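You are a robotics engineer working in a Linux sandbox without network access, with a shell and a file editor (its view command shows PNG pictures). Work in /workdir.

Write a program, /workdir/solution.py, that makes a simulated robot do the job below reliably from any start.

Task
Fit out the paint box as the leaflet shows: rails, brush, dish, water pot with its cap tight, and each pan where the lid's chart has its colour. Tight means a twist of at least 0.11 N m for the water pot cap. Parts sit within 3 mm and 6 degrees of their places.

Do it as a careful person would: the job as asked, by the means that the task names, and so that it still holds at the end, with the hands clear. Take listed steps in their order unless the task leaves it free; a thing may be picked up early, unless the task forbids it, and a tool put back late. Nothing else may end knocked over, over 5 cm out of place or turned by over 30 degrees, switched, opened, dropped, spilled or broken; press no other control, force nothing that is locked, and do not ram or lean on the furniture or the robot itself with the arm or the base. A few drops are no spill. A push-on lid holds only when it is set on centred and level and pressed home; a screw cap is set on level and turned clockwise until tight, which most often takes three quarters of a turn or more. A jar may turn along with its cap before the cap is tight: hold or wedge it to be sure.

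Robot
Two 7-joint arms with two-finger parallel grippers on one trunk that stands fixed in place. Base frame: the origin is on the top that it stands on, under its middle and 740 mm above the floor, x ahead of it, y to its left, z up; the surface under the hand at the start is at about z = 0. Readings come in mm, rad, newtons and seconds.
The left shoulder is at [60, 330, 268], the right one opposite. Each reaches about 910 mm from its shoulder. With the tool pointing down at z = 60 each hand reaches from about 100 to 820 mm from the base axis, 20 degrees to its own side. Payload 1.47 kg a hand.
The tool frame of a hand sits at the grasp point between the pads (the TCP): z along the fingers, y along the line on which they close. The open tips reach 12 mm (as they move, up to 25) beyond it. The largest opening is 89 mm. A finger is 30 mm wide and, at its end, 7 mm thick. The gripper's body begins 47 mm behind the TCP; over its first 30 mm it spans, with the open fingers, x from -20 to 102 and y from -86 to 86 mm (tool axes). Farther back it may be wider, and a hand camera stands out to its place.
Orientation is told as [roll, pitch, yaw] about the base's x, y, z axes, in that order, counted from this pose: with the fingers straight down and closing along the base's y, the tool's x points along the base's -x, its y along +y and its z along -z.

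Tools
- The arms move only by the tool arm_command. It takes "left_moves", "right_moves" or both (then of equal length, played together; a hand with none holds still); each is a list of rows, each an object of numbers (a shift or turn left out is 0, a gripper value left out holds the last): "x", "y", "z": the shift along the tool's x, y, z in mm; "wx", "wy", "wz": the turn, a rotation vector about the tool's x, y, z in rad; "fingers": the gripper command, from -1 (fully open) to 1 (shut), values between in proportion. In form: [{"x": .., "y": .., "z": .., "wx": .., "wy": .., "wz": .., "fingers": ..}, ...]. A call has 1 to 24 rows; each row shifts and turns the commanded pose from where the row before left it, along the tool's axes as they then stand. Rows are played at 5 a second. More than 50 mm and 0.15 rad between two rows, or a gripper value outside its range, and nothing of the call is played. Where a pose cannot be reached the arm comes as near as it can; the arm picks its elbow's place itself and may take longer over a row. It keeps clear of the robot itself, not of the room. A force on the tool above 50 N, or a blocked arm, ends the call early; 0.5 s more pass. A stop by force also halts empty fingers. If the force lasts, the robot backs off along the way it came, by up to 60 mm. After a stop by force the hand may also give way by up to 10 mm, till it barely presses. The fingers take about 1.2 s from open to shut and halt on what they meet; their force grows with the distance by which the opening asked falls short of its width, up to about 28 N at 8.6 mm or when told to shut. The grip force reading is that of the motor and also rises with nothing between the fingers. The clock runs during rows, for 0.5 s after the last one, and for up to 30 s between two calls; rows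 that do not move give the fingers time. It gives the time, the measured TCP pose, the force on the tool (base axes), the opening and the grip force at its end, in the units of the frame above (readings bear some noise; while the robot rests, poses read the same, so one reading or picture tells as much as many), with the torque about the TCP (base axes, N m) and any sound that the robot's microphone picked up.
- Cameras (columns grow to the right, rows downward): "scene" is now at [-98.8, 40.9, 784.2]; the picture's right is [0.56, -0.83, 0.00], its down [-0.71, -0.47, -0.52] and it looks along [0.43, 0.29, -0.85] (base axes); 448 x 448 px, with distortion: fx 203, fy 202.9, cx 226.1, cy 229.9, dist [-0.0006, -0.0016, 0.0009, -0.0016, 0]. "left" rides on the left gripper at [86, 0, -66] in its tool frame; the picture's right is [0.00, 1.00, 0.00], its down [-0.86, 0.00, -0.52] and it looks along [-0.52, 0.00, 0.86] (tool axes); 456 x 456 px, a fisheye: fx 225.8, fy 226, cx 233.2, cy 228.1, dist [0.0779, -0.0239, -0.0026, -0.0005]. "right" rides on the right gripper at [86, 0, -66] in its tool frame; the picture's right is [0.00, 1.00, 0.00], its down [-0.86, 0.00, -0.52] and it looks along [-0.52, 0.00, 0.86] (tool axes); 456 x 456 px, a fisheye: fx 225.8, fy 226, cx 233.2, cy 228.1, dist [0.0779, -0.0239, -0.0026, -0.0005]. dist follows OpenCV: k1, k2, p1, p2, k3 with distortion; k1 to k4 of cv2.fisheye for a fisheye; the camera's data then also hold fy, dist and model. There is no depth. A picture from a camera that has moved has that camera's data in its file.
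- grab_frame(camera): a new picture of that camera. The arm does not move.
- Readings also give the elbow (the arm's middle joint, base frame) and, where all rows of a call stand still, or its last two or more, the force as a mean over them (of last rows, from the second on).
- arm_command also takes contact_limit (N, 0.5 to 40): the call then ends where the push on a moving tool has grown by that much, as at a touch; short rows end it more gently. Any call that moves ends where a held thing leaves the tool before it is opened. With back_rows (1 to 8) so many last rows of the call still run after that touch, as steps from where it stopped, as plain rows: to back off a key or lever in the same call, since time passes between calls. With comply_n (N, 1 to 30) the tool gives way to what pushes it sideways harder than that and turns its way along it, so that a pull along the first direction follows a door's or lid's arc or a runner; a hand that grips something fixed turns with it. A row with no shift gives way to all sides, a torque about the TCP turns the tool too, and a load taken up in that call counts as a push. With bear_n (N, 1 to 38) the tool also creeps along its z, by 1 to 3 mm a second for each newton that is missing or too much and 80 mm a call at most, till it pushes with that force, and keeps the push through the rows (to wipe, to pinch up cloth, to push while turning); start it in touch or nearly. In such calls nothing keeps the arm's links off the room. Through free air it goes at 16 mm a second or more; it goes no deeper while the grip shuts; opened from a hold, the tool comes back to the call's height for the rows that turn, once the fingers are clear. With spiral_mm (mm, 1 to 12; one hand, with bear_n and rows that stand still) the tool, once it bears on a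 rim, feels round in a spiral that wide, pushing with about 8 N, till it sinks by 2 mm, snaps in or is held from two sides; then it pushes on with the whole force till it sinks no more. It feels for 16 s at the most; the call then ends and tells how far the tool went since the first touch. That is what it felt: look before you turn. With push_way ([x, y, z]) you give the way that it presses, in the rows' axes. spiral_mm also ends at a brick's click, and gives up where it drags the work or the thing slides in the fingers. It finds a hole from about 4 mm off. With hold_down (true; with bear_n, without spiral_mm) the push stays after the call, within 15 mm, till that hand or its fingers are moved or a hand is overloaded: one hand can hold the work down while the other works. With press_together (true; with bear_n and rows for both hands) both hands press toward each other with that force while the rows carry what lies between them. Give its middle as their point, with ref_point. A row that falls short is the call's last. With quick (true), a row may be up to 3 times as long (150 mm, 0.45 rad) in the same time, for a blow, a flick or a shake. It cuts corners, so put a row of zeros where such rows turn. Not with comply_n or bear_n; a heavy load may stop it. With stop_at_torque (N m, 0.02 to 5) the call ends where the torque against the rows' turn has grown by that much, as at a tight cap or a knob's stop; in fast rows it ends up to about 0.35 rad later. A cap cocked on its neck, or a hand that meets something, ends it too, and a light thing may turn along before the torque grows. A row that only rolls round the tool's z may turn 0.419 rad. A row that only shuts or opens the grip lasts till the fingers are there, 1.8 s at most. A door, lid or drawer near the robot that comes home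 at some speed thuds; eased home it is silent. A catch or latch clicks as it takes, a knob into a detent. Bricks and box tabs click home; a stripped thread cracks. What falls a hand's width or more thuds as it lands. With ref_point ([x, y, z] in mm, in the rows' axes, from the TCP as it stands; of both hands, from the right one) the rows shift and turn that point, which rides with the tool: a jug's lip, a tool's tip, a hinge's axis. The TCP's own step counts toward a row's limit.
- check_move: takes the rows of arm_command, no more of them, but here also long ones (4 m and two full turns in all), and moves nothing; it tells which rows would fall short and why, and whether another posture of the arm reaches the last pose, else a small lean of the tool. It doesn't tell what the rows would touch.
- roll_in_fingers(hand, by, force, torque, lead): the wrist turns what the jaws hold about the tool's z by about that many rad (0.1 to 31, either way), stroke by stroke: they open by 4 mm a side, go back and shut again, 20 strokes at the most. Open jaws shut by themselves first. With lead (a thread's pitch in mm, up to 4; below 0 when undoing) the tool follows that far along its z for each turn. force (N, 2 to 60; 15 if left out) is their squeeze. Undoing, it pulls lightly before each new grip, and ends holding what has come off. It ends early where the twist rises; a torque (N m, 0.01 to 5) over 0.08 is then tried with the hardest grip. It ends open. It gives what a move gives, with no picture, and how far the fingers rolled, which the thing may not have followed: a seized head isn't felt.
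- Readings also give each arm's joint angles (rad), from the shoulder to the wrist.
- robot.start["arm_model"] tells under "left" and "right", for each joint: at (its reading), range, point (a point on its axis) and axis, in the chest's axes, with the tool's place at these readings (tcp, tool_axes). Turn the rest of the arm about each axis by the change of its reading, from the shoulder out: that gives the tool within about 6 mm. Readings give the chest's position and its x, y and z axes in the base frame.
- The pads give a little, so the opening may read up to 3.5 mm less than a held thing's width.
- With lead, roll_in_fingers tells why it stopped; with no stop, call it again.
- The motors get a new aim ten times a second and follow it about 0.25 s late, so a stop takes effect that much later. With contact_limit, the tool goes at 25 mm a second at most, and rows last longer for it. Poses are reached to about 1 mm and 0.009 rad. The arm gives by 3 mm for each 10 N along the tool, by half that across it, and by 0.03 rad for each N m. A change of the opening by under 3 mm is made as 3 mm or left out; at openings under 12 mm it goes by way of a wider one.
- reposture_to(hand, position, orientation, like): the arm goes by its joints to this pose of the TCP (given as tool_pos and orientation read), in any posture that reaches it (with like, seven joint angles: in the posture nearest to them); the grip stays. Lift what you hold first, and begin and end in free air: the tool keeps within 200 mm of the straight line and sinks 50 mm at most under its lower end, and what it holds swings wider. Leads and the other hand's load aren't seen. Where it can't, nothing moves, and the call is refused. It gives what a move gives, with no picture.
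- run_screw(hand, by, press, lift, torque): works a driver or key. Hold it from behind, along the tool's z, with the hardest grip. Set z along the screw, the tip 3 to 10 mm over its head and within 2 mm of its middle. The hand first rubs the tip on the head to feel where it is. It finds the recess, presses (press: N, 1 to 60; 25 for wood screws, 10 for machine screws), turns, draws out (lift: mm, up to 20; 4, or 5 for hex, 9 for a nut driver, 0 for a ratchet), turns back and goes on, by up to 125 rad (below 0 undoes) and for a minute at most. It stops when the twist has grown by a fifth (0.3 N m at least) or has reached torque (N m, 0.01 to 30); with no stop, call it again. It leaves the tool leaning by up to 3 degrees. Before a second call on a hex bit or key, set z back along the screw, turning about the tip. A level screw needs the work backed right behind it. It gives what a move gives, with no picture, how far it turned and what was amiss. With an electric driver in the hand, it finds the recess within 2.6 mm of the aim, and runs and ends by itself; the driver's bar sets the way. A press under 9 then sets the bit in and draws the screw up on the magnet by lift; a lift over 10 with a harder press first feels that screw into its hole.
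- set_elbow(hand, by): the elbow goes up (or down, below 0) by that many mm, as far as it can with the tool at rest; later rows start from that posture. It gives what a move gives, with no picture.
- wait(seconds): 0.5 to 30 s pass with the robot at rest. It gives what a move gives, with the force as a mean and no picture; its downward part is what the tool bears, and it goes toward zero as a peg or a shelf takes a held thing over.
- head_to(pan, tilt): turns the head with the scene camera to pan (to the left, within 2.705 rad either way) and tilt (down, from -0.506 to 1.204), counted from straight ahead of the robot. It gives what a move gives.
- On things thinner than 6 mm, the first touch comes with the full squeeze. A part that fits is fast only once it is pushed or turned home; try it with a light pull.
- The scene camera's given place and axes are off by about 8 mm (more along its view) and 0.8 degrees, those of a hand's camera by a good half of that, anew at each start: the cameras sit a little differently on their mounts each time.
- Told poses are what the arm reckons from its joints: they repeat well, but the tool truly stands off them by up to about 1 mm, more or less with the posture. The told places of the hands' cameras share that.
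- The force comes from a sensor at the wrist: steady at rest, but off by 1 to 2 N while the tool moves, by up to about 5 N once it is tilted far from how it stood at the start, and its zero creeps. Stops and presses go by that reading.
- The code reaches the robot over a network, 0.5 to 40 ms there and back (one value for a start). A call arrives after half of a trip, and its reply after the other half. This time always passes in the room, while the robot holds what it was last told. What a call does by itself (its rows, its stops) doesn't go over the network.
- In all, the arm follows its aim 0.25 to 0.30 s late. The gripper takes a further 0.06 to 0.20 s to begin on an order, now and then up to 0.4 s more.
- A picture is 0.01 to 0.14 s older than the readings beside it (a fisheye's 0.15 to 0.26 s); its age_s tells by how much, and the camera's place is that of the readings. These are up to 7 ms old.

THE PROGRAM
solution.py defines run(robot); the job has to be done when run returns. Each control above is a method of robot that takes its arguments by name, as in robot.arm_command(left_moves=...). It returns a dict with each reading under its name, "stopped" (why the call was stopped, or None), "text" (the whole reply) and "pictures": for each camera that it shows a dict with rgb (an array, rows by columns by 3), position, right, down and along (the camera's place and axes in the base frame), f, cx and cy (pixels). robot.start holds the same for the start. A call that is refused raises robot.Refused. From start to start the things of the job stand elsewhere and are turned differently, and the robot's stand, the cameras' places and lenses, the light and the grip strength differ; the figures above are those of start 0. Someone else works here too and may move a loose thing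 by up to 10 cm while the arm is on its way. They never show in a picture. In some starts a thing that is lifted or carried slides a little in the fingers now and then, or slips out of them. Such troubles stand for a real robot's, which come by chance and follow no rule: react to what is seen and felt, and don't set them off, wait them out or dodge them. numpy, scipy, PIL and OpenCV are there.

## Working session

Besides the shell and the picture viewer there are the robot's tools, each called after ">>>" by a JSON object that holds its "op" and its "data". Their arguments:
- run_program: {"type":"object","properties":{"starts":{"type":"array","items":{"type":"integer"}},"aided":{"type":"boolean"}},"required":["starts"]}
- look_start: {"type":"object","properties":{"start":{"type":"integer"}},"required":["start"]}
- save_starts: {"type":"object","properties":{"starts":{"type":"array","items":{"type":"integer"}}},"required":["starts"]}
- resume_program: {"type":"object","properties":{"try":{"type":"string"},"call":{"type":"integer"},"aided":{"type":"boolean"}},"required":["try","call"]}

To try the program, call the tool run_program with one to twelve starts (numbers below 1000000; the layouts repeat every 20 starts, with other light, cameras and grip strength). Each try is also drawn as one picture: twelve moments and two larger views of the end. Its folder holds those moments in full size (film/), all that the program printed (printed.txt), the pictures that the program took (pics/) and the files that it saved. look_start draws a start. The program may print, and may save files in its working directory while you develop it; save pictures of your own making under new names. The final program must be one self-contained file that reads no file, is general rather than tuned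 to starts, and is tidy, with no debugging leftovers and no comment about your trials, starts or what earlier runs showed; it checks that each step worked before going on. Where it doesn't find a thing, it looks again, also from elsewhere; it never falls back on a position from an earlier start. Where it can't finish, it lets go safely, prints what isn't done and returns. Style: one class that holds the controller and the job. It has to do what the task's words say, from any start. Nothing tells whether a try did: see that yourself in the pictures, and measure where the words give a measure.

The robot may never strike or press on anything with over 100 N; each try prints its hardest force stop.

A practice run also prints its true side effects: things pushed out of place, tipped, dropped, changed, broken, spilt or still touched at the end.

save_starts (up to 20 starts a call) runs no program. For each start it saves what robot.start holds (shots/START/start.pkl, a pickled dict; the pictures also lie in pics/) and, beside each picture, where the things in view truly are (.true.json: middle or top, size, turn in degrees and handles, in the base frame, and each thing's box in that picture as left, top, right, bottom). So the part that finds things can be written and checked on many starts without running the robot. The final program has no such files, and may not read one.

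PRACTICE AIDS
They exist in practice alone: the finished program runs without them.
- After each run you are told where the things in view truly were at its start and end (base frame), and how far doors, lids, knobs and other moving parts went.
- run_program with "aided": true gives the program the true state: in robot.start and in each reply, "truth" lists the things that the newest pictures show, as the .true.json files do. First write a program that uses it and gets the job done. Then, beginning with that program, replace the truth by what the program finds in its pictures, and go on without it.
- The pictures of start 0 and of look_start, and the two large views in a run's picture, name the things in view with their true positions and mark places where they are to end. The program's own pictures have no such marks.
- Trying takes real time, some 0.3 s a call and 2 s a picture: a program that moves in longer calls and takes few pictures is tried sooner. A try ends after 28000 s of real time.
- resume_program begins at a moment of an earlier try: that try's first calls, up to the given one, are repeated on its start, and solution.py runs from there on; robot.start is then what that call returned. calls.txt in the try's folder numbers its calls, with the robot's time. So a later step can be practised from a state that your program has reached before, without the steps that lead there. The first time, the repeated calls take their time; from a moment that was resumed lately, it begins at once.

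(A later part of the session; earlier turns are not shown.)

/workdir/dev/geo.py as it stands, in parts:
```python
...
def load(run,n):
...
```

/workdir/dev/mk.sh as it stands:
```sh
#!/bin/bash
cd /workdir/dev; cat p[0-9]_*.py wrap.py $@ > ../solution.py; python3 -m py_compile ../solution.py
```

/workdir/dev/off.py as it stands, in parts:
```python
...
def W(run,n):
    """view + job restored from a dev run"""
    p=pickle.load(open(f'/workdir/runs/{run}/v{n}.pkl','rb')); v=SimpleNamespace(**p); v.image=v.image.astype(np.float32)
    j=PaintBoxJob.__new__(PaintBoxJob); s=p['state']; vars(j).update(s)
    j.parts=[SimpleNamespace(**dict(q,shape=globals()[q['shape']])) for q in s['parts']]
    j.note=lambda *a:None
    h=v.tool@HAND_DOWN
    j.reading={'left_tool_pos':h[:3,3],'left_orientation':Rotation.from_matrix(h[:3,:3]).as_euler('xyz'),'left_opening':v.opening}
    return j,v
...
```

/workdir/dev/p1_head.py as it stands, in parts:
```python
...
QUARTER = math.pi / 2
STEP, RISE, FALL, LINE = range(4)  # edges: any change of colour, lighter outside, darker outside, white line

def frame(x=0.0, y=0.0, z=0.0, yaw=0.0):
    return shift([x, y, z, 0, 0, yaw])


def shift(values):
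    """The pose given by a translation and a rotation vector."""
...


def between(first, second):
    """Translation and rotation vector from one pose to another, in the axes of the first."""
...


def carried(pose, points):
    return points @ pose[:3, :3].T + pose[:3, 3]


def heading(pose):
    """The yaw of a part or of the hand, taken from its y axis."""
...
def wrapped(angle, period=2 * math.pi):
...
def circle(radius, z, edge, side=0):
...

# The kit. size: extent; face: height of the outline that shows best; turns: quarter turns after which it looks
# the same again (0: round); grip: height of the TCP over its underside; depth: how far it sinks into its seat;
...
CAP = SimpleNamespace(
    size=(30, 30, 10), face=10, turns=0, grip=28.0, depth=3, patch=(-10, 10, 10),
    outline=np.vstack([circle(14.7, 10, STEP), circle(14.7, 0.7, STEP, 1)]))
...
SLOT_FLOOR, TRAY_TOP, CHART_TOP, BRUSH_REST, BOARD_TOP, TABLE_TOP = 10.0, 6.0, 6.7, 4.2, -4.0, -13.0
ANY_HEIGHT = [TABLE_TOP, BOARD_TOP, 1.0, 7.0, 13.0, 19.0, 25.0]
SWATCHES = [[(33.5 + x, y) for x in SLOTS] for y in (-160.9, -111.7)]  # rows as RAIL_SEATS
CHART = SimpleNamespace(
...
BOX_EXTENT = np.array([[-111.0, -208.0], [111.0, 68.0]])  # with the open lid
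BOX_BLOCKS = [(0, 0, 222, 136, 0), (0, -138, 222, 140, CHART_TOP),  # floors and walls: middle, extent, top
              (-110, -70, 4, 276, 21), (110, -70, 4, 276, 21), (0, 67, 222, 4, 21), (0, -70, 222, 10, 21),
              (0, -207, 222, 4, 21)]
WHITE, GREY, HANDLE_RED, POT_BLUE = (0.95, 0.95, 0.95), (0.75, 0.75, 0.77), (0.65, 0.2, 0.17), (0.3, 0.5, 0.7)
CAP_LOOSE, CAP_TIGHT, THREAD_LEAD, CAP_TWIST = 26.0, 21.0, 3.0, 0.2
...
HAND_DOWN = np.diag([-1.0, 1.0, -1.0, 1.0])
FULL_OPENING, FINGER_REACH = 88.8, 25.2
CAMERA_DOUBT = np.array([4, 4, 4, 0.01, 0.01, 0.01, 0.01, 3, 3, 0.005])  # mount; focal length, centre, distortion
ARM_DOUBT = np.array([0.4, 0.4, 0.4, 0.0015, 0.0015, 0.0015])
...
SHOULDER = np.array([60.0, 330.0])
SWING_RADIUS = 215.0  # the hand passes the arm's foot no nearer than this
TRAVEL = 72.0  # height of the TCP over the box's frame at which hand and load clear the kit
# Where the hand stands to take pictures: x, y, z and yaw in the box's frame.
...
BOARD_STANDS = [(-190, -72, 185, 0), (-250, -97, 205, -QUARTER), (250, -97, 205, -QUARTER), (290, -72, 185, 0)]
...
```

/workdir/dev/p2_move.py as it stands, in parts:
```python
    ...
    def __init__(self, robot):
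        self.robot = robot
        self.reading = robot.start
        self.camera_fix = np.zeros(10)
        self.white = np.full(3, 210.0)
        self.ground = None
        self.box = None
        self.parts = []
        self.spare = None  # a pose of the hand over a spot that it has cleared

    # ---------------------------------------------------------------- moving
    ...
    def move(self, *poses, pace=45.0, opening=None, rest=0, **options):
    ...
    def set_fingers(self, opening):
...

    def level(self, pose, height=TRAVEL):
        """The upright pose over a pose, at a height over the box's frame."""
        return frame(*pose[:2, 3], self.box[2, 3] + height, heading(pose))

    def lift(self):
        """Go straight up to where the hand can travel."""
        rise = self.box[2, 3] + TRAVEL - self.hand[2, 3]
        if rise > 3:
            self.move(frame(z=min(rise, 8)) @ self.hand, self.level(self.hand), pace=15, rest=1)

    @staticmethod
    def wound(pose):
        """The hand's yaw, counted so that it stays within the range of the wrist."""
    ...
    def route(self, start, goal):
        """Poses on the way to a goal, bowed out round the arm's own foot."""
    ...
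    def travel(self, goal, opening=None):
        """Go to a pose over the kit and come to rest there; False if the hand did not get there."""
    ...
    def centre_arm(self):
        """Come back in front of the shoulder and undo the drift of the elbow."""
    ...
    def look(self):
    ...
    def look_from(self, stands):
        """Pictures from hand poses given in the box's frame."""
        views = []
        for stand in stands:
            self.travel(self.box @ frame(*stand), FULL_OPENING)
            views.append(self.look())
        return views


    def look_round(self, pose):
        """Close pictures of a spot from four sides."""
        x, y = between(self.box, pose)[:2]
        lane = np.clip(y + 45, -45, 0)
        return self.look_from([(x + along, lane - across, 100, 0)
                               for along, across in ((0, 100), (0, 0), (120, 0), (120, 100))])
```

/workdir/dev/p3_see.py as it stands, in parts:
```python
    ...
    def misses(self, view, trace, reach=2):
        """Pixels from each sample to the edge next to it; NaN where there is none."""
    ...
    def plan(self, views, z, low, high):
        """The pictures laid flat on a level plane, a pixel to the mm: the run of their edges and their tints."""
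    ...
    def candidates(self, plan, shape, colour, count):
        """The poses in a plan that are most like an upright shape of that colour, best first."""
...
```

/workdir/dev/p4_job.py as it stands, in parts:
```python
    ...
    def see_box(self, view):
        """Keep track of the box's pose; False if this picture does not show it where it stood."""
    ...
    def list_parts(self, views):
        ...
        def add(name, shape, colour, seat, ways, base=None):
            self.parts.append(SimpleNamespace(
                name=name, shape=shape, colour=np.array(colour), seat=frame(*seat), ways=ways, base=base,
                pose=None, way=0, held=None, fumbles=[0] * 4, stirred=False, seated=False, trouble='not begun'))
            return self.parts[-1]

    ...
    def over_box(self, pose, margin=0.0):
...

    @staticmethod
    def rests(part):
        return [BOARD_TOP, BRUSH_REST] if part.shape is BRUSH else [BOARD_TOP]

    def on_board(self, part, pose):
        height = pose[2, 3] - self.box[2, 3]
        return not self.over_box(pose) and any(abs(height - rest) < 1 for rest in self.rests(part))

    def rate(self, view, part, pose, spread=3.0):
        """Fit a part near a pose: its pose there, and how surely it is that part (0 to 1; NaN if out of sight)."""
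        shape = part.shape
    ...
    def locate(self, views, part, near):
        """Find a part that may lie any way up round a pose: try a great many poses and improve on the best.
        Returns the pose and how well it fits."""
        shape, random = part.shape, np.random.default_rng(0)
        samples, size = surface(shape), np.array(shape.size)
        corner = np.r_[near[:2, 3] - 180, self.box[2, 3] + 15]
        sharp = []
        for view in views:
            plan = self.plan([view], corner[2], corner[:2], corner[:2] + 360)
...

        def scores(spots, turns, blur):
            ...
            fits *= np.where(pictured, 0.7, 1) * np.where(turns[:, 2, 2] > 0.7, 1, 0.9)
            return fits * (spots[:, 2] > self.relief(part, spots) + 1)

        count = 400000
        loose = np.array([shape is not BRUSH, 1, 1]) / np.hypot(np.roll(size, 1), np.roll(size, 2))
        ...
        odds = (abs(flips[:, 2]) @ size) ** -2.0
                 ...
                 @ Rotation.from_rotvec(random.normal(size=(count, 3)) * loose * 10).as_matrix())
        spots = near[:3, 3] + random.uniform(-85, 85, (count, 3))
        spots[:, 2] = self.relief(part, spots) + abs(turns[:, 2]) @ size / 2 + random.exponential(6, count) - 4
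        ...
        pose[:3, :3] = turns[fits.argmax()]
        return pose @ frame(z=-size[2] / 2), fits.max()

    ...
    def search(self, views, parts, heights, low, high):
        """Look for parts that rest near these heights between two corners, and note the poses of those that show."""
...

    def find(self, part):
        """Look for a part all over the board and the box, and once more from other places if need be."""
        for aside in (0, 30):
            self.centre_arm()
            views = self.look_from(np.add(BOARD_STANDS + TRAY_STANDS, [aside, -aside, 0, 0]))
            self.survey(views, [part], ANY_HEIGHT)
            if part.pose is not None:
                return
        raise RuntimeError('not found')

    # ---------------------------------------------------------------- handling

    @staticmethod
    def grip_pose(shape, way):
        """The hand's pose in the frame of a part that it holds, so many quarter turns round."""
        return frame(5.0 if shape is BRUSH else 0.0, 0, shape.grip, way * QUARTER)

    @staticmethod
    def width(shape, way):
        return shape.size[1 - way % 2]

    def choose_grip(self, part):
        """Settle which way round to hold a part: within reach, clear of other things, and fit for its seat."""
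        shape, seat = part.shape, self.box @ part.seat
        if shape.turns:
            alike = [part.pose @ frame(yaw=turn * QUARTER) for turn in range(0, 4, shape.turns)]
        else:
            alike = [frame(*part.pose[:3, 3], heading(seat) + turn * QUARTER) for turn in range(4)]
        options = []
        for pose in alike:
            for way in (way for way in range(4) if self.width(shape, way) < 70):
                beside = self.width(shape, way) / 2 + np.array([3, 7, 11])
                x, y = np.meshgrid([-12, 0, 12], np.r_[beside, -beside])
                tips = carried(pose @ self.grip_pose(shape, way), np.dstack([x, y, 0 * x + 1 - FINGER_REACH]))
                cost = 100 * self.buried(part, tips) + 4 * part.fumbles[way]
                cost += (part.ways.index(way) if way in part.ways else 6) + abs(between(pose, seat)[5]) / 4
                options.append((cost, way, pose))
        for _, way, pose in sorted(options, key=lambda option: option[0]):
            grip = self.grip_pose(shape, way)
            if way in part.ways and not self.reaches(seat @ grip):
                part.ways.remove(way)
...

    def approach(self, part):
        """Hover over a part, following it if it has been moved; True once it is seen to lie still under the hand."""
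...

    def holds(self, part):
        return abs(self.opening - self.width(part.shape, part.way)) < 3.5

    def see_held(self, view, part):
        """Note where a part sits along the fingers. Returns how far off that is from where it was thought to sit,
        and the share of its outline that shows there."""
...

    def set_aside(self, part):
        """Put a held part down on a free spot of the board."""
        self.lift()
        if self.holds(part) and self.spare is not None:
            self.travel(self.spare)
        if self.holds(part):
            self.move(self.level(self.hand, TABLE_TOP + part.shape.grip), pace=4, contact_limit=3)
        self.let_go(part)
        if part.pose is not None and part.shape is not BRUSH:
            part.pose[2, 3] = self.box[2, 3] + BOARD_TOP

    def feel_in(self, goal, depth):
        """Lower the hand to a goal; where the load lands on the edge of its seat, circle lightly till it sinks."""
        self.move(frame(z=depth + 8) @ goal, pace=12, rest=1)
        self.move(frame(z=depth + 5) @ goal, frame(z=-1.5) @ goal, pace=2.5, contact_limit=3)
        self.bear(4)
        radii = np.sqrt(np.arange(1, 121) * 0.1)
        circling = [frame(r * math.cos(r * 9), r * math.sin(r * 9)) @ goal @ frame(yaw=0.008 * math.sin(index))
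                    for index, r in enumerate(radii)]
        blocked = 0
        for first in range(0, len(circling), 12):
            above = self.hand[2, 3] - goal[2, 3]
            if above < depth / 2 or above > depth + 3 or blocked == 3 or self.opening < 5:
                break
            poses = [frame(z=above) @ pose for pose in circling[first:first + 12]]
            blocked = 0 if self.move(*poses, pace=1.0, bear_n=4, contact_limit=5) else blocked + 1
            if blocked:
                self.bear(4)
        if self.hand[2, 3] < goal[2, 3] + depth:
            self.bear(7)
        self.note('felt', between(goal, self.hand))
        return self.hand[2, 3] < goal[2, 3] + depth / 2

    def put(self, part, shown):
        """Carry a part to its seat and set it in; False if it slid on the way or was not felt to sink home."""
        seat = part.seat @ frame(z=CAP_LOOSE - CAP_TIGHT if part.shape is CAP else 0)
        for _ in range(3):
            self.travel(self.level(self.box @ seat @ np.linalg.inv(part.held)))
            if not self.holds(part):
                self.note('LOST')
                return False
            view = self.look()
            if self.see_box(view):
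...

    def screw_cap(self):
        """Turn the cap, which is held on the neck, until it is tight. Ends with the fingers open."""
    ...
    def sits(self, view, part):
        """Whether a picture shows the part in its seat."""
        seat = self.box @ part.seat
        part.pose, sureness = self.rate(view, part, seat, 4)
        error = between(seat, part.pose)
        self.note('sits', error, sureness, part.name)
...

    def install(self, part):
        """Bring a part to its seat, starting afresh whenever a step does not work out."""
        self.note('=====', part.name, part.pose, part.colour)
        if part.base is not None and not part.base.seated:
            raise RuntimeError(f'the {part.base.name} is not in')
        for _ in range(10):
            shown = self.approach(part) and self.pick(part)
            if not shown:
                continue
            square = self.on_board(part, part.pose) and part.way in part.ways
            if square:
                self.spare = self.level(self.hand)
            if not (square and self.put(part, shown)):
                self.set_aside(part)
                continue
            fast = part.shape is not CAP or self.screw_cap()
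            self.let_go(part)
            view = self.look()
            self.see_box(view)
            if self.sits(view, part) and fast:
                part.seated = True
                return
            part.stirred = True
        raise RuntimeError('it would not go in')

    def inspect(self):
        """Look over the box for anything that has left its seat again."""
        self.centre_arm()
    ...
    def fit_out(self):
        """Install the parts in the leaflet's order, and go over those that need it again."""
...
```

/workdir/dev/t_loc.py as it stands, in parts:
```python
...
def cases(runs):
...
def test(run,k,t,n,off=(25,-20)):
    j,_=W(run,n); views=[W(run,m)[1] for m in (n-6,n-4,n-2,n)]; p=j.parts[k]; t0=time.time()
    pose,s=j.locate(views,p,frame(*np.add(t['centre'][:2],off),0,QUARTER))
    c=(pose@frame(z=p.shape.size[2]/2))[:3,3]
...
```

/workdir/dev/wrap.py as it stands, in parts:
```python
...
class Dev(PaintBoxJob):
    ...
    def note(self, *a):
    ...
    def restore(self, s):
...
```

View /tmp/o.png

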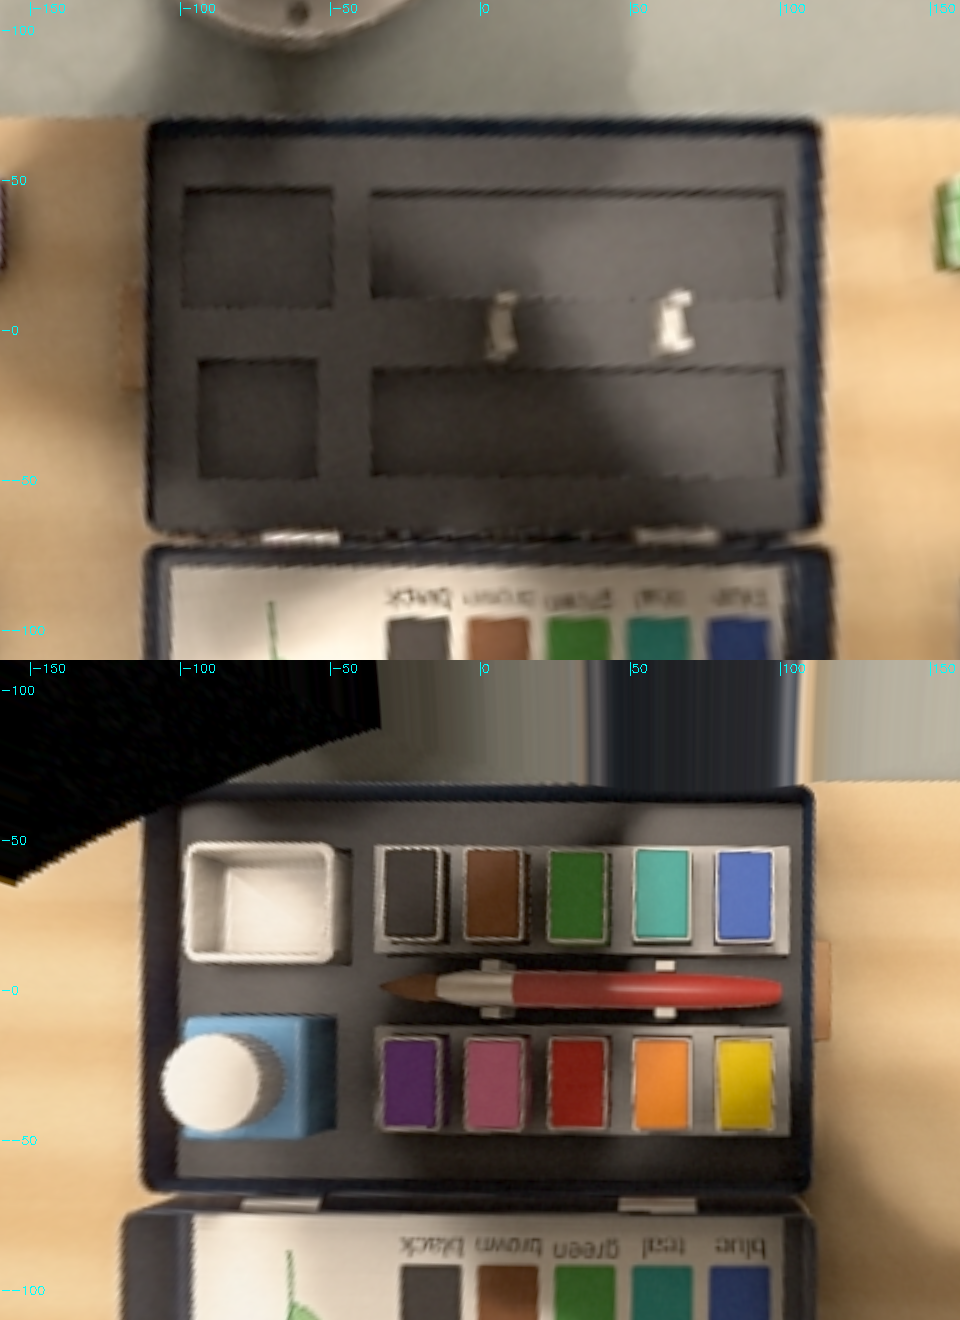

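```bash
cd /workdir/dev; mkdir -p bak3; cp p?_*.py bak3/; cat > /tmp/ed.py <<'E'
import re
def sub(f,a,b,n=1):
    s=open(f).read(); assert s.count(a)>=1,(f,a); assert n!=1 or s.count(a)==1,(f,a,s.count(a)); open(f,'w').write(s.replace(a,b))
def meth(f,name,new):
    """replace a method (with decorators); new='' deletes"""
    s=open(f).read()
    m=re.search(r'(?:    @\w+\n)*    def %s\(.*?(?=\n    @|\n    def |\n    # ---|\n\ndef |\Z)'%name,s,re.S); assert m,name
    new=new.strip('\n')+'\n' if new else ''
    open(f,'w').write(s[:m.start()]+new+s[m.end()+(0 if new else 1):])
E
cp /tmp/ed.py ed.py; cat > /tmp/a.py <<'E'
from ed import *
f='p1_head.py'
sub(f,"ANY_HEIGHT = [TABLE_TOP, BOARD_TOP, 1.0, 7.0, 13.0, 19.0, 25.0]\n","")
s=open(f).read(); a=s.index('BOX_BLOCKS ='); b=s.index('WHITE, GREY')
s=s[:a]+'''BOX_BLOCKS = [  # middle, extent and top of the board, its stops, the tray, the lid, the brush's clips and the walls
    (0, -72, 800, 300, BOARD_TOP), (0, 0, 238, 32, 2), (0, 0, 222, 136, TRAY_TOP), (0, -138, 222, 140, CHART_TOP),
    (5.5, 0, 6, 19, 19), (61.5, 0, 6, 19, 19), (-109.5, -70, 3, 276, 21), (109.5, -70, 3, 276, 21),
    (0, 66.5, 222, 3, 21), (0, -70, 222, 10, 21), (0, -207, 222, 3, 21)]
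'''+s[b:]; open(f,'w').write(s)
sub(f,"FULL_OPENING, FINGER_REACH = 88.8, 25.2\n","FULL_OPENING, FINGER_REACH, WRIST_HEIGHT = 88.8, 25.2, 246.0\n")
sub(f,"TRAVEL = 72.0","WRIST_ROOM = np.array([[-350.0, -184.0], [307.0, 80.0]])  # in the box's frame; keeps the forearm off leaflet and wall\nLEANS = (-0.3, 1.05)  # how far the hand can pitch just over the board, camera down and camera up\nTRAVEL = 72.0")
sub(f,'''def carried(pose, points):
    return points @ pose[:3, :3].T + pose[:3, 3]
''','''def carried(poses, points):
    """Points given in the axes of a pose, or of each of a stack of poses, as they lie outside."""
    return points @ np.swapaxes(poses[..., :3, :3], -1, -2) + (poses[:3, 3] if poses.ndim == 2 else poses[:, None, :3, 3])
''')
sub(f,'''def frame(x=0.0, y=0.0, z=0.0, yaw=0.0):
    return shift([x, y, z, 0, 0, yaw])
''','''def frame(x=0.0, y=0.0, z=0.0, yaw=0.0, roll=0.0, pitch=0.0):
    """A pose, or a stack of poses where the values are arrays."""
    values = np.stack(np.broadcast_arrays(x, y, z, yaw, roll, pitch), axis=-1)
    poses = np.tile(np.eye(4), values.shape[:-1] + (1, 1))
    poses[..., :3, :3] = Rotation.from_euler('ZXY', values[..., 3:]).as_matrix()
    poses[..., :3, 3] = values[..., :3]
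    return poses
''')
sub(f,'''# The kit. size''','''def filling(shape, top=None):
    """Points spread through a part, up to a height over its underside."""
    length, width, height = shape.size
    x, y, z = np.meshgrid(*(np.linspace(-1, 1, 2 + round(extent / 5)) for extent in (length, width, 2 * height)))
    points = np.stack([x * length, y * width, (z + 1) * (top or height)], axis=-1) / 2
    return points[np.hypot(x, y) < (2 if shape.turns else 1.05)]


def gripper(opening):
    """Points on the fingers and on the underside of the gripper's body."""
    layers = [((-15, -7.5, 0, 7.5, 15), (0, 7), 0), ((-15, 15), (0, 7), 8), ((-15, 15), (0, 7), 18),
              ((-8, 0, 8), (13,), 6), ((-12, 12), (28,), 35)]
    points = [(x, side * (opening / 2 + y), z - FINGER_REACH) for xs, ys, z in layers for x in xs for y in ys for side in (-1, 1)]
    return np.array(points + [(x, y, 47) for x in (-110, -65, -20, 20) for y in (-60, -20, 20, 60)])


# The kit. size''')

f='p2_move.py'
sub(f,"        self.spare = None  # a pose of the hand over a spot that it has cleared\n","        self.cleared = []  # where parts have been taken from the board\n        self.random = np.random.default_rng(0)\n")
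meth(f,'level','''
    def level(self, pose, height=TRAVEL):
        """The upright pose at a height over the box's frame that is as nearly over a pose as there is room for."""
        spot = np.clip(between(self.box, pose)[:2], *WRIST_ROOM)
        return self.box @ frame(*spot, height, heading(pose) - heading(self.box))

    def over(self, pose):
        """A pose moved straight up to where the hand can travel."""
        return frame(z=max(self.box[2, 3] + TRAVEL - pose[2, 3], 0)) @ pose
''')
meth(f,'lift','''
    def lift(self):
        """Go straight up and set the hand upright."""
        if self.hand[2, 3] < self.box[2, 3] + TRAVEL - 3 or self.hand[2, 2] < 0.998:
            self.move(frame(z=8) @ self.hand, self.over(self.hand), self.level(self.hand), pace=15, rest=1)
''')
meth(f,'reaches','''
    def has_room(self, poses):
        wrists = carried(np.linalg.inv(self.box), poses[..., :3, 3] + WRIST_HEIGHT * poses[..., :3, 2])[..., :2]
        return np.all((wrists > WRIST_ROOM[0]) & (wrists < WRIST_ROOM[1]), axis=-1)

    def reaches(self, goal):
        """Whether the arm can get down to a pose from where it is, with some room to spare."""
        inward = (SHOULDER - goal[:2, 3]) / np.linalg.norm(SHOULDER - goal[:2, 3])
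        poses = self.route(self.hand, self.level(goal))[::4] + [self.level(goal), goal, frame(*6 * inward) @ goal]
        rows = self.rows(self.hand, poses, 500, 1.5)
        return self.has_room(goal) and 'every row is in reach' in self.robot.check_move(left_moves=rows)['text']
''')
sub(f,"self.travel(self.box @ frame(*stand), FULL_OPENING)","self.travel(self.level(self.box @ frame(*stand), stand[2]), FULL_OPENING)")
sub(f,"        return views\n\n\n","        return views\n\n")
meth(f,'look_round','''
    def look_round(self, pose):
        """Close pictures of a spot from four sides."""
        x, y = between(self.box, pose)[:2]
        lane = np.clip(y + 45, -60, 0)
        ahead, yaw = (120, 0) if x < WRIST_ROOM[1, 0] - 90 else (-120, math.pi)
        self.centre_arm()
        return self.look_from([(x + along, lane - across, 100, yaw)
                               for along, across in ((0, 100), (0, 0), (ahead, 0), (ahead, 100))])

''')
open(f,'a').write('\n')

f='p4_job.py'
sub(f,"pose=None, way=0, held=None, fumbles=[0] * 4, stirred=False, seated=False, trouble='not begun'","pose=None, last=None, held=None, misses=[], seated=False, trouble='not begun'")
meth(f,'on_board','''
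    def settled(self, part, pose):
        """The level pose of a part that lies upright on the board; None if it lies in any other way."""
        half = frame(z=part.shape.size[2] / 2)
        flat = frame(*(pose @ half)[:3, 3], heading(pose)) @ np.linalg.inv(half)
        rest = min(self.box[2, 3] + np.array(self.rests(part)), key=lambda z: abs(z - flat[2, 3]))
        slope = np.abs(pose[2, :2] * part.shape.size[:2]).max()
        if abs(flat[2, 3] - rest) > 3.5 or slope > 6.5 or pose[2, 2] < 0 or self.over_box(pose):
            return None
        flat[2, 3] = rest
        return flat
''')
meth(f,'blocks',''); meth(f,'buried','')
meth(f,'relief','''
    def relief(self, part, points, margin=0):
        """How high the things within a margin round these points stand, this part left out."""
        to_map = frame(500, 350) @ np.linalg.inv(self.box)
        blocks = [(self.box @ frame(x, y), size) for x, y, *size in BOX_BLOCKS]
        blocks += [(self.box @ other.seat if other.seated else other.pose, other.shape.size)
                   for other in self.parts if other is not part and other.pose is not None]
        tops = np.full((600, 1000), self.box[2, 3] + TABLE_TOP, np.float32)
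        for pose, size in sorted(blocks, key=lambda block: block[0][2, 3] + block[1][2]):
            corners = carried(to_map @ pose, np.array([[1, 1, 0], [-1, 1, 0], [-1, -1, 0], [1, -1, 0]]) * size / 2)
            cv2.fillConvexPoly(tops, np.rint(corners[:, :2]).astype(np.int32), pose[2, 3] + size[2])
        x, y, _ = np.moveaxis(np.rint(carried(to_map, points)).astype(int), -1, 0)
        return cv2.dilate(tops, np.ones((2 * margin + 1,) * 2))[np.clip(y, 0, 599), np.clip(x, 0, 999)]

    def crowding(self, part, points):
        """A cost for each set of points that lies in or close beside anything but this part."""
        depths = [np.clip(self.relief(part, points, margin) - points[..., 2], 0, 3).max(-1) for margin in (0, 2, 5)]
        return 4 * depths[0] + 0.6 * depths[1] + 0.15 * depths[2]
''')
sub(f,"shape, random = part.shape, np.random.default_rng(0)","shape, random = part.shape, self.random")
sub(f,"            return fits * (spots[:, 2] > self.relief(part, spots) + 1)\n","""            for miss in part.misses:
                fits *= np.where(np.linalg.norm(spots - miss, axis=1) < 12, 0.85, 1)
            return fits * (spots[:, 2] > self.relief(part, spots) - 2)
""")
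sub(f,"count = 400000","count = 600000"); sub(f,"random.uniform(-85, 85","random.uniform(-110, 110")
meth(f,'confirm',''); meth(f,'search','')
meth(f,'survey','''
    def survey(self, views, parts):
        """Look for parts that lie upright on the board, and note the poses of those that show."""
        corners = carried(self.box, np.array([[x, y, 0] for x in (-430, 430) for y in (-240, 120)]))[:, :2]
        plans = {}
        for part in parts:
            best = 0.18
            for z in self.box[2, 3] + part.shape.face + np.array(self.rests(part)):
                if z not in plans:
                    plans[z] = self.plan(views, z, corners.min(0), corners.max(0))
                for score, pose in self.candidates(plans[z], part.shape, part.colour, 8):
                    if score > best and self.relief(part, pose[:3, 3]) < pose[2, 3] + 4:
                        sights = [view.camera[:3, 3] - pose[:3, 3] for view in views]
                        ratings = [self.rate(view, part, pose)[1] for view, sight in zip(views, sights)
                                   if sight[2] > 0.7 * np.linalg.norm(sight)]
                        merit = score * np.mean([rating for rating in ratings if rating > 0] or [0])
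                        self.note('   cand', part.name, score, pose, merit / score) if merit > .12 else None
                        if merit > best:
                            best, part.pose = merit, pose
''')
meth(f,'find','''
    def find(self, part):
        """Look for a part closely where it was last, then all over the board, then closely everywhere."""
        best, pose = 0.15, None
        near = self.box if part.last is None else part.last
        places = [self.box @ frame(x, y) for x in range(-320, 321, 160) for y in (10, -140)]
        for place in [near] + sorted(places, key=lambda place: np.linalg.norm(between(near, place)[:3])):
            score, found = self.locate(self.look_round(place), part, place)
            self.note('located', score, found)
            if score > best:
                best, pose = score, found
            if best > 0.28:
                break
            if place is near:
                self.survey(self.look_from(BOARD_STANDS), [part])
                if part.pose is not None:
                    return
        if pose is None:
            raise RuntimeError('not found')
        part.pose = pose
''')
meth(f,'width','''
    @staticmethod
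    def width(shape, grip):
        """How wide a part is between the fingers, for a pose of the hand in the part's frame."""
        return shape.size[np.abs(grip[:3, 1]).argmax()]

    @staticmethod
    def lose(part, pose):
        part.pose, part.last = None, pose
''')
meth(f,'choose_grip','''
    def choose_grip(self, part):
        """A grip with which a part can go straight from the board to its seat; None if it lies too awkwardly."""
        shape, seat, flat = part.shape, self.box @ part.seat, self.settled(part, part.pose)
        if flat is None:
            return None
        if not shape.turns:
            flat = frame(*flat[:3, 3], heading(seat))
        alike = [flat @ frame(yaw=turn * QUARTER) for turn in range(0, 4, shape.turns or 1)]
        for way in part.ways:
            grip = self.grip_pose(shape, way)
            fingers = gripper(self.width(shape, grip) + 9)
            if self.reaches(seat @ grip):
                for pose in sorted(alike, key=lambda pose: abs(between(pose, seat)[5])):
                    if self.crowding(part, carried(pose @ grip, fingers)) < 2 and self.reaches(pose @ grip):
                        part.pose = pose
                        return grip
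        return None
''')
meth(f,'approach','''
    def approach(self, part, grip):
        """Hover over a part; True once it is seen to lie still under the hand."""
        for _ in range(3):
            expected = part.pose
            self.travel(self.level(expected @ grip), self.width(part.shape, grip) + 9)
            part.pose, sureness = self.rate(self.look(), part, expected, 4)
            self.note('hover', part.pose, sureness, round(heading(grip) / QUARTER))
            if not sureness > 0.45:
                break
            if np.linalg.norm(between(expected, part.pose)[:2]) < 3:
                return True
        self.lose(part, expected)
        return False
''')
meth(f,'holds','''
    def holds(self, part):
        gone = 'left the tool' in (self.reading['stopped'] or '')
        return not gone and abs(self.opening - self.width(part.shape, np.linalg.inv(part.held))) < 3.5
''')
meth(f,'let_go','''
    def let_go(self, part, play=3.6):
        """Open just enough to clear the part, and lift the hand."""
        self.lose(part, self.hand @ part.held)
        part.held = None
        self.set_fingers(self.opening + play)
        self.lift()
''')
meth(f,'pick','''
    def pick(self, part, grip):
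        """Take the part that lies under the hand. Returns how well it shows between the fingers; 0 if it was missed."""
        goal = part.pose @ grip
        self.move(frame(z=24) @ goal, pace=15)
        self.move(goal, pace=5, contact_limit=4)
        along, _, below = between(self.hand, part.pose)[:3]
        part.held = frame(along, 0, below, -heading(grip))  # the fingers centre and square it
        if self.hand[2, 3] < goal[2, 3] + 2:
            self.set_fingers(0)
            off, support = self.see_held(self.look(), part)
            if self.holds(part) and off < 6:
                self.cleared.append(part.pose)
                self.lift()
                if self.holds(part):
                    return max(support, 0.1)
        self.note('MISSED')
        self.let_go(part)
        return 0.0

    @staticmethod
    def righting(held):
        """The pitch of the hand that brings a held part nearest to upright."""
        return np.clip(wrapped(-np.arctan2(held[..., 0, 2], held[..., 2, 2]) - np.mean(LEANS)) + np.mean(LEANS), *LEANS)

    def grips_across(self, part, axis, count=20000):
        """Try many grips across one axis of a part that lies anyhow. A good one has much of the part between the
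        pads, keeps clear of other things and can set the part down upright. Returns the best: cost, hand and held."""
        random, size = self.random, part.shape.size
        middles = part.pose @ frame(z=size[2] / 2, yaw=random.uniform(0, 0 if part.shape.turns else math.pi, count))
        across = middles[:, :3, axis].T * random.choice([-1, 1], count)
        skew, pitch = random.normal(0, 0.12, count), random.uniform(-0.45, 0.8, count)
        aside, depth = random.uniform(-20, 20, count), random.uniform(-12, 12, count)
        hands = frame(*middles[:, :3, 3].T, np.arctan2(-across[0], across[1]), np.arcsin(across[2] * 0.9999) + skew, pitch)
        hands = hands @ frame(aside, 0, FINGER_REACH - depth)
        helds = np.linalg.inv(hands) @ middles @ frame(z=-size[2] / 2)
        body, fingers = filling(part.shape, part.shape.face), gripper(size[axis] + 7)
        x, _, z = np.moveaxis(carried(helds, body), -1, 0)
        area = (np.clip((15 - abs(x)) / 3, 0, 1) * np.clip((z + FINGER_REACH) / 3, 0, 1)).mean(1) * np.prod(size) / size[axis]
        leant = frame(pitch=self.righting(helds))
        fall = carried(leant @ helds, body)[..., 2].min(1) - carried(leant, fingers)[..., 2].min(1)
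        costs = (120 / (area + 1) + self.crowding(part, carried(hands, fingers) - [0, 0, 1]) + (skew / 0.2) ** 2
                 + 4 * (1 - (leant @ helds)[:, 2, 2]) + np.maximum(fall + 2, 0) / 10 + 0.5 * (1 - leant[:, 2, 2])
                 + 1.5 * (1 - hands[:, 2, 2]) + (hands[:, 2, 1] / 0.6) ** 4 + 50 * ~self.has_room(hands))
        order = np.argsort(costs)
        _, unlike = np.unique(np.round(hands[order, :2, 1:3] * 3), axis=0, return_index=True)
        return [(costs[k], hands[k], helds[k]) for k in order[unlike]]

    def salvage(self, part):
        """Take up a part that lies askew, overturned or hemmed in, and set it down on the open board."""
        options = [option for axis in range(3) if part.shape.size[axis] < 70 for option in self.grips_across(part, axis)]
        options.sort(key=lambda option: option[0] + len(part.misses) * self.random.random())
        cost, goal, held = next((option for option in options[:40] if self.reaches(option[1])), (None,) * 3)
        self.note('salvage', cost, goal, held)
        if goal is None:
            raise RuntimeError('out of reach')
        side = goal[:3, 1]
        back = np.cross(np.cross(side, [0, 0, 1]), side)  # the way up that stays between the fingers
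        above = frame(*25 * back) @ goal
        self.travel(self.level(above), self.width(part.shape, np.linalg.inv(held)) + 7)
        self.move(self.over(above), above, pace=15, rest=1)
        if not self.move(goal, pace=3, contact_limit=3):
            self.move(frame(*back) @ self.hand)
        part.held = np.linalg.inv(self.hand) @ goal @ held
        if np.linalg.norm(between(goal, self.hand)[:3]) < 6:
            self.set_fingers(0)
        if self.holds(part) and self.move(above, pace=5, contact_limit=8):
            self.set_aside(part)
        else:
            self.note('MISSED')
            part.misses.append((part.pose @ frame(z=part.shape.size[2] / 2))[:3, 3])
            self.let_go(part)
''')
meth(f,'set_aside','''
    def set_aside(self, part):
        """Put a held part down on a free spot of the board, as near to upright as the hand can lean."""
        self.lift()
        goal = self.free_spot(part) if self.holds(part) else None
        if goal is not None and self.carry(part, goal):
            self.move(self.over(goal), frame(z=14) @ goal, pace=15, rest=1)
        if part.held is None:
            return
        if self.holds(part):
            self.move(frame(z=-60) @ self.hand, pace=3, contact_limit=2.5)
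        pose = self.settled(part, self.hand @ part.held) if self.holds(part) else None
        self.note('aside', self.hand, self.hand @ part.held)
        self.let_go(part, 6)
        part.pose = pose

    def free_spot(self, part):
        """The pose of the hand that sets a held part down where there is most room; None if there is none."""
        options = []
        for spot in self.cleared + [self.hand]:
            for turn in range(4):
                hand = frame(yaw=heading(self.box) + turn * QUARTER, pitch=self.righting(part.held))
                body, fingers = carried(hand @ part.held, filling(part.shape)), carried(hand, gripper(self.opening + 6))
                around = circle(35, body[:, 2].min(), STEP)[:, :3] + body.mean(0) * [1, 1, 0]
                points = np.vstack([body, fingers, around])
                place = frame(*spot[:2, 3] - body.mean(0)[:2], self.box[2, 3] + BOARD_TOP - points[:, 2].min())
                cost = self.crowding(part, carried(place, points)) + abs(between(self.box, spot)[1] + 100) / 100
                cost += abs(self.wound(place @ hand) - self.wound(self.hand)) / 10 + (spot is self.hand)
                options.append((cost + np.linalg.norm(between(self.hand, spot)[:3]) / 1000, place @ hand))
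        options.sort(key=lambda option: option[0])
        return next((goal for _, goal in options if self.reaches(goal)), None)

    def carry(self, part, goal):
        """Carry a part till it is over a goal; False if it slipped out on the way."""
        way = self.route(self.hand, self.level(goal))
        self.move(*way, rest=2)
        if self.holds(part):
            return True
        reached = np.argmin([np.linalg.norm(between(self.hand, pose)[:3]) for pose in way])
        dropped = way[max(reached - 2, 0)] @ part.held  # the hand stops late
        self.note('LOST', dropped)
        self.let_go(part)
        self.lose(part, dropped)
        return False
''')
sub(f,'''            self.travel(self.level(self.box @ seat @ np.linalg.inv(part.held)))
            if not self.holds(part):
                self.note('LOST')
                return False
''','''            if not self.carry(part, self.box @ seat @ np.linalg.inv(part.held)):
                return False
''')
meth(f,'install','''
    def install(self, part):
        """Bring a part to its seat, starting afresh whenever a step does not work out."""
        self.note('=====', part.name, part.pose, part.colour)
        if part.base is not None and not part.base.seated:
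            raise RuntimeError(f'the {part.base.name} is not in')
        for _ in range(14):
            if part.pose is None:
                self.find(part)
            self.centre_arm()
            grip = self.choose_grip(part)
            if grip is None:
                self.salvage(part)
                continue
            shown = self.approach(part, grip) and self.pick(part, grip)
            if shown and self.put(part, shown):
                fast = part.shape is not CAP or self.screw_cap()
                self.let_go(part)
                view = self.look()
                self.see_box(view)
                if self.sits(view, part) and fast:
                    part.seated, part.pose = True, self.box @ part.seat
                    return
            elif part.held is not None:
                self.set_aside(part)
        raise RuntimeError('it would not go in')
''')
sub(f,'''        part.pose, sureness = self.rate(view, part, seat, 4)
        error = between(seat, part.pose)''','''        pose, sureness = self.rate(view, part, seat, 4)
        error = between(seat, pose)''')
sub(f,'''        blocks += [(self.box @ other.seat if other.seated else other.pose, other.shape.size)
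                   for other in self.parts if other is not part and other.pose is not None]''','''        blocks += [(other.pose, other.shape.size) for other in self.parts if other is not part and other.pose is not None]''')
sub(f,"Returns the pose and how well it fits.","Returns how well it fits, and the pose."); sub(f,"return pose @ frame(z=-size[2] / 2), fits.max()","return fits.max(), pose @ frame(z=-size[2] / 2)")
sub(f,"for spot in self.cleared + [self.hand]:","for doubt, spot in [(0, spot) for spot in self.cleared] + [(2, self.hand)]:"); sub(f,"(spot is self.hand)","doubt")
sub('t_loc.py','pose,s=j.locate','s,pose=j.locate')
sub('off.py',"    j.note=lambda *a:None\n","    j.note=lambda *a:None; j.random=np.random.default_rng(0); vars(j).setdefault('cleared',[])\n    for q in j.parts: vars(q).setdefault('misses',[]); vars(q).setdefault('last',None)\n")
E
python3 - < /tmp/a.py; ./mk.sh; cat > /tmp/a.py <<'E'
from t_loc import *
for c in cases(['018_start5','018_start6']):
    j,views,pose=test(*c); p=j.parts[c[1]]; p.pose=pose; t0=time.time()
    o=sorted([x for a in range(3) if p.shape.size[a]<70 for x in j.grips_across(p,a)],key=lambda x:x[0])
    print('    settled',j.settled(p,pose) is not None,'%.0fs'%(time.time()-t0),end='')
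    for cost,h,held in o[:2]: print(' | %.1f w%d'%(cost,j.width(p.shape,np.linalg.inv(held))),Rotation.from_matrix(h[:3,:3]).as_euler('ZXY',True).round(),(held@frame(z=p.shape.size[2]/2))[:3,3].round(),'lean %.0f'%np.degrees(j.righting(held)),end='')
    print()
E
timeout 570 python3 - < /tmp/a.py
```

```text
t5 159 red paint pa -96.0 0 -> err [ 0.2 -0.2  0.3] yaw -95 tilt 4 score 0.41  15s      rival far 0.22 [213. 498.  84.]  flipped 0.18
    settled True 2s | 0.7 w19 [175.   2.   2.] [ -2.  -0. -22.] lean -0 | 0.7 w19 [-5. -2. -1.] [  1.  -0. -22.] lean 2
t5 182 orange paint -87.0 0 -> err [-0.8  1.  -0.9] yaw 94 tilt 5 score 0.42  16s      rival far 0.18 [183. 109.   9.]  flipped 0.19
    settled True 2s | 0.8 w19 [-176.    5.    1.] [  3.   0. -23.] lean 2 | 0.8 w19 [ 4. -2.  2.] [  2.  -0. -23.] lean 1
t5 206 yellow paint -79.0 0 -> err [-0.5  0.1 -0.1] yaw -80 tilt 7 score 0.42  16s      rival far 0.34 [386. 480.  28.]  flipped 0.18
    settled True 2s | 0.7 w19 [10. -4.  1.] [ -1.   0. -22.] lean 2 | 0.8 w19 [-170.    3.    0.] [ -6.  -0. -21.] lean -1
t5 230 black paint  -91.0 21 -> err [0.6 0.2 1.5] yaw -89 tilt 23 score 0.58  15s      rival far 0.37 [337. 371.  20.]  flipped 0.33
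    settled False 2s | 1.3 w19 [-179.   18.    1.] [  2.   0. -25.] lean -7 | 1.6 w19 [  1. -14.  -3.] [ -1.  -0. -24.] lean 5
t5 253 brown paint  -101.0 0 -> err [-0.4  0.4 -1.2] yaw 79 tilt 6 score 0.55  15s      rival far 0.28 [190. 101.  15.]  flipped 0.28
    settled True 2s | 0.8 w19 [-11.  -3.   0.] [ -2.   0. -23.] lean 2 | 0.9 w19 [169.   4.  -1.] [ -1.   0. -23.] lean -3
t5 278 green paint  -81.0 0 -> err [-0.   0.8 -0.6] yaw 99 tilt 5 score 0.38  14s      rival far 0.14 [183. 584.  11.]  flipped 0.16
    settled True 2s | 0.8 w19 [-171.    5.    1.] [  3.   0. -23.] lean -2 | 0.8 w19 [ 9. -2.  2.] [ -1.   0. -23.] lean 4
t5 301 teal paint p -90.0 0 -> err [-0.2  0.1  0.3] yaw 91 tilt 5 score 0.38  14s      rival far 0.18 [190. 160.  29.]  flipped 0.18
    settled True 2s | 0.7 w19 [ 1. -3.  0.] [  5.   0. -21.] lean 3 | 0.7 w19 [-179.    7.    1.] [  3.   0. -22.] lean -1
t5 324 blue paint p -97.0 0 -> err [-0.2  1.9 -0.4] yaw 82 tilt 7 score 0.55  14s      rival far 0.00   flipped 0.26
    settled True 2s | 0.7 w19 [172.  -5.   1.] [  3.   0. -22.] lean -0 | 0.9 w30 [82. -1. -2.] [  0.   0. -22.] lean 4
t5 351 square mixin -90.0 32 -> err [-0.5  0.7  1.2] yaw -90 tilt 35 score 0.52  17s      rival far 0.32 [210. 263.  14.]  flipped 0.45
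    settled False 4s | 0.6 w40 [-88.  -2.   1.] [ -7.   0. -16.] lean -17 | 0.6 w40 [-88.  -4.  12.] [ -9.   0. -20.] lean -17
t5 374 square water -85.0 0 -> err [-0.3  0.2 -1.1] yaw 94 tilt 1 score 0.46  13s      rival far 0.00   flipped 0.36
    settled True 5s | 0.2 w40 [94.  0.  3.] [  2.   0. -13.] lean 2 | 0.2 w40 [-86.  -1.  -0.] [ -9.   0. -13.] lean 1
t5 412 water pot ca -90.0 0 -> err [-0.4  0.4  0.4] yaw 150 tilt 2 score 0.52  11s      rival far 0.27 [485. 216.   2.]  flipped 0.47
    settled True 1s | 0.7 w30 [ 0.  2. -0.] [ -0.   0. -22.] lean 2 | 0.8 w30 [13. -1.  1.] [ -2.   0. -22.] lean 3
t6 55 purple paint -91.0 0 -> err [ 0.2 -1.1 -0.7] yaw -91 tilt 3 score 0.43  12s      rival far 0.27 [389. 367.  18.]  flipped 0.25
    settled True 2s | 2.4 w30 [89.  4. -1.] [ 11.   0. -25.] lean -4 | 2.5 w30 [-91.  -1.  -8.] [-18.  -0. -21.] lean -5
t6 78 pan rail -107.0 13 -> err [-0.4 -0.6  1.4] yaw 73 tilt 13 score 0.53  11s      rival far 0.44 [277. 502.  37.]  flipped 0.47
    settled False 5s | 0.4 w36 [ 74.  -2. -11.] [ -3.  -0. -15.] lean -17 | 0.5 w36 [ 74.  -1. -10.] [ -5.   0. -17.] lean -17
t6 102 pan rail -88.0 6 -> err [-1.1 -0.8  0.5] yaw -88 tilt 7 score 0.55  17s      rival far 0.46 [213. 349.  31.]  flipped 0.49
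    settled False 5s | 0.5 w36 [91.  2.  6.] [  5.   0. -21.] lean -0 | 0.5 w36 [-89.  -4.  -6.] [ 19.   0. -20.] lean -0
t6 125 red travel b -90.0 9 -> err [ 0.8 -1.9  1.2] yaw 89 tilt 10 score 0.33  4s      rival far 0.30 [343. 505.  43.]  flipped 0.00
    settled False 2s | 0.6 w11 [-91.   2. -17.] [ 15.   0. -21.] lean -17 | 0.8 w11 [ 89.   1. -10.] [-15.   0. -19.] lean -0
t6 148 pink paint p -142.0 0 -> err [-0.2 -1.3  0.3] yaw -141 tilt 3 score 0.48  8s      rival far 0.13 [392.  63.  25.]  flipped 0.22
    settled True 1s | 0.7 w19 [-51.  -1.  -1.] [  1.   0. -22.] lean -3 | 0.7 w19 [129.   1.   2.] [ -2.   0. -22.] lean 5
t6 172 red paint pa -83.0 0 -> err [ 1.  -0.9  0.4] yaw -84 tilt 7 score 0.31  7s      rival far 0.16 [206. 495.  53.]  flipped 0.16
    settled True 1s | 1.9 w30 [97.  0. -6.] [-11.   0. -20.] lean -13 | 1.9 w30 [-83.  -1.   1.] [ 12.   0. -20.] lean 9
t6 195 orange paint -94.0 180 -> err [-1.  -1.1  1.8] yaw -94 tilt 172 score 0.41  7s      rival far 0.13 [257. 189.  19.]  flipped 0.15
    settled False 1s | 6.2 w30 [ 87.  -1. -13.] [  8.   0. -24.] lean 60 | 6.4 w30 [87. -2. -8.] [  7.  -0. -23.] lean 60
t6 255 black paint  -55.0 13 -> err [ 0.9 -0.1  0.4] yaw -57 tilt 18 score 0.57  8s      rival far 0.37 [355. 277.  10.]  flipped 0.38
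    settled False 1s | 1.6 w19 [ 33. -10.   1.] [  3.  -0. -25.] lean 12 | 2.0 w19 [-147.   14.   -1.] [ -2.   0. -27.] lean -12
t6 279 green paint  179.0 180 -> err [-0.9 -0.8  1.7] yaw 179 tilt 171 score 0.22  8s      rival far 0.20 [332. 424.  28.]  flipped 0.00
    settled False 1s | 5.5 w19 [ 89.   5. -21.] [ -0.  -0. -25.] lean 60 | 6.1 w19 [89.  7. -6.] [  1.   0. -23.] lean 60
t6 302 teal paint p -89.0 180 -> err [-0.8 -0.6  1.3] yaw -90 tilt 171 score 0.32  7s      rival far 0.15 [330. 445.  33.]  flipped 0.00
    settled False 1s | 6.2 w19 [180.   4. -21.] [  0.   0. -26.] lean 60 | 6.4 w19 [ -0.  -7. -14.] [  1.   0. -26.] lean 60
t6 326 blue paint p -90.0 0 -> err [-0.2 -1.  -0.2] yaw -89 tilt 8 score 0.40  7s      rival far 0.19 [226. 424.  21.]  flipped 0.17
    settled False 1s | 0.9 w30 [91. -1.  3.] [ -1.   0. -22.] lean -6 | 0.9 w30 [-89.  -1.  -2.] [  0.  -0. -22.] lean 6
t6 353 square mixin -48.0 0 -> err [ 0.3 -1.1  0. ] yaw -47 tilt 1 score 0.57  7s      rival far 0.29 [453. 208.  31.]  flipped 0.51
    settled True 3s | 1.2 w50 [43. -4. -3.] [  5.   0. -27.] lean -3 | 1.2 w50 [-137.    4.    5.] [-11.  -0. -26.] lean 5
t6 382 water pot ca -111.0 0 -> err [-0.5 -1.8  1. ] yaw -32 tilt 1 score 0.50  6s      rival far 0.28 [393. -14.  13.]  flipped 0.45
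    settled True 1s | 0.7 w30 [-169.   -1.    1.] [ -2.  -0. -22.] lean 1 | 0.7 w30 [179.   2.  -0.] [ -0.  -0. -22.] lean -0
```

```bash
cd /workdir/dev; tail -3 ../runs/018_start6/calls.txt | cut -c1-200; tail -2 ../runs/018_start5/calls.txt | cut -c1-200; cat > x_mess.py <<'E'


import glob, re
def last_truth(run):
    known = []
    ns = sorted(int(re.search(r'v(\d+)', f.split('/')[-1])[1]) for f in glob.glob(f'/workdir/runs/{run}/v*.pkl'))
    T, rails = {}, []
    for n in ns:
        p = pickle.load(open(f'/workdir/runs/{run}/v{n}.pkl', 'rb'))
        for t in p['truth']:
            T[t['name']] = t
        r = [t for t in p['truth'] if t['name'] == 'pan rail']
        if len(r) == 2: rails = r
    return p['state'], T, rails


def run(robot):
    j = Dev(robot)
    state, T, rails = last_truth(RUN)
    state.pop('dbg', None)
    j.restore(state)
    names = ['rail', 'rail', 'brush'] + 'purple pink red orange yellow black brown green teal blue'.split() + ['dish', 'water pot', 'cap']
    j.cleared = [frame(328, 630, 9, -QUARTER), frame(328, 150, 9, -QUARTER)]
    for k, p in enumerate(j.parts):
        t = rails[k] if k < 2 else [t for n, t in T.items() if names[k] + ' paint' in n or n.endswith(names[k])][0]
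        p.misses, p.last, p.held = [], None, None
        p.pose = j.box @ p.seat if p.seated else frame(*t['centre'], math.radians(t['yaw'])) @ frame(z=-p.shape.size[2] / 2)
    install = j.install
    def inst(p):
        if p.pose is not None and p.last is None: j.lose(p, frame(*j.random.normal(0, 25, 2)) @ p.pose)
        install(p)
    j.install = inst
    j.fit_out()
    j.lift(); j.move(j.level(j.hand, 200))
    print([(p.name, p.trouble) for p in j.parts if not p.seated])
RUN = '018_start6'
E
./mk.sh x_mess.py
```

```text
380 444.3 s grab_frame
381 445.8 s arm_command
382 445.8 s grab_frame
411 506.2 s arm_command
412 506.2 s grab_frame
```

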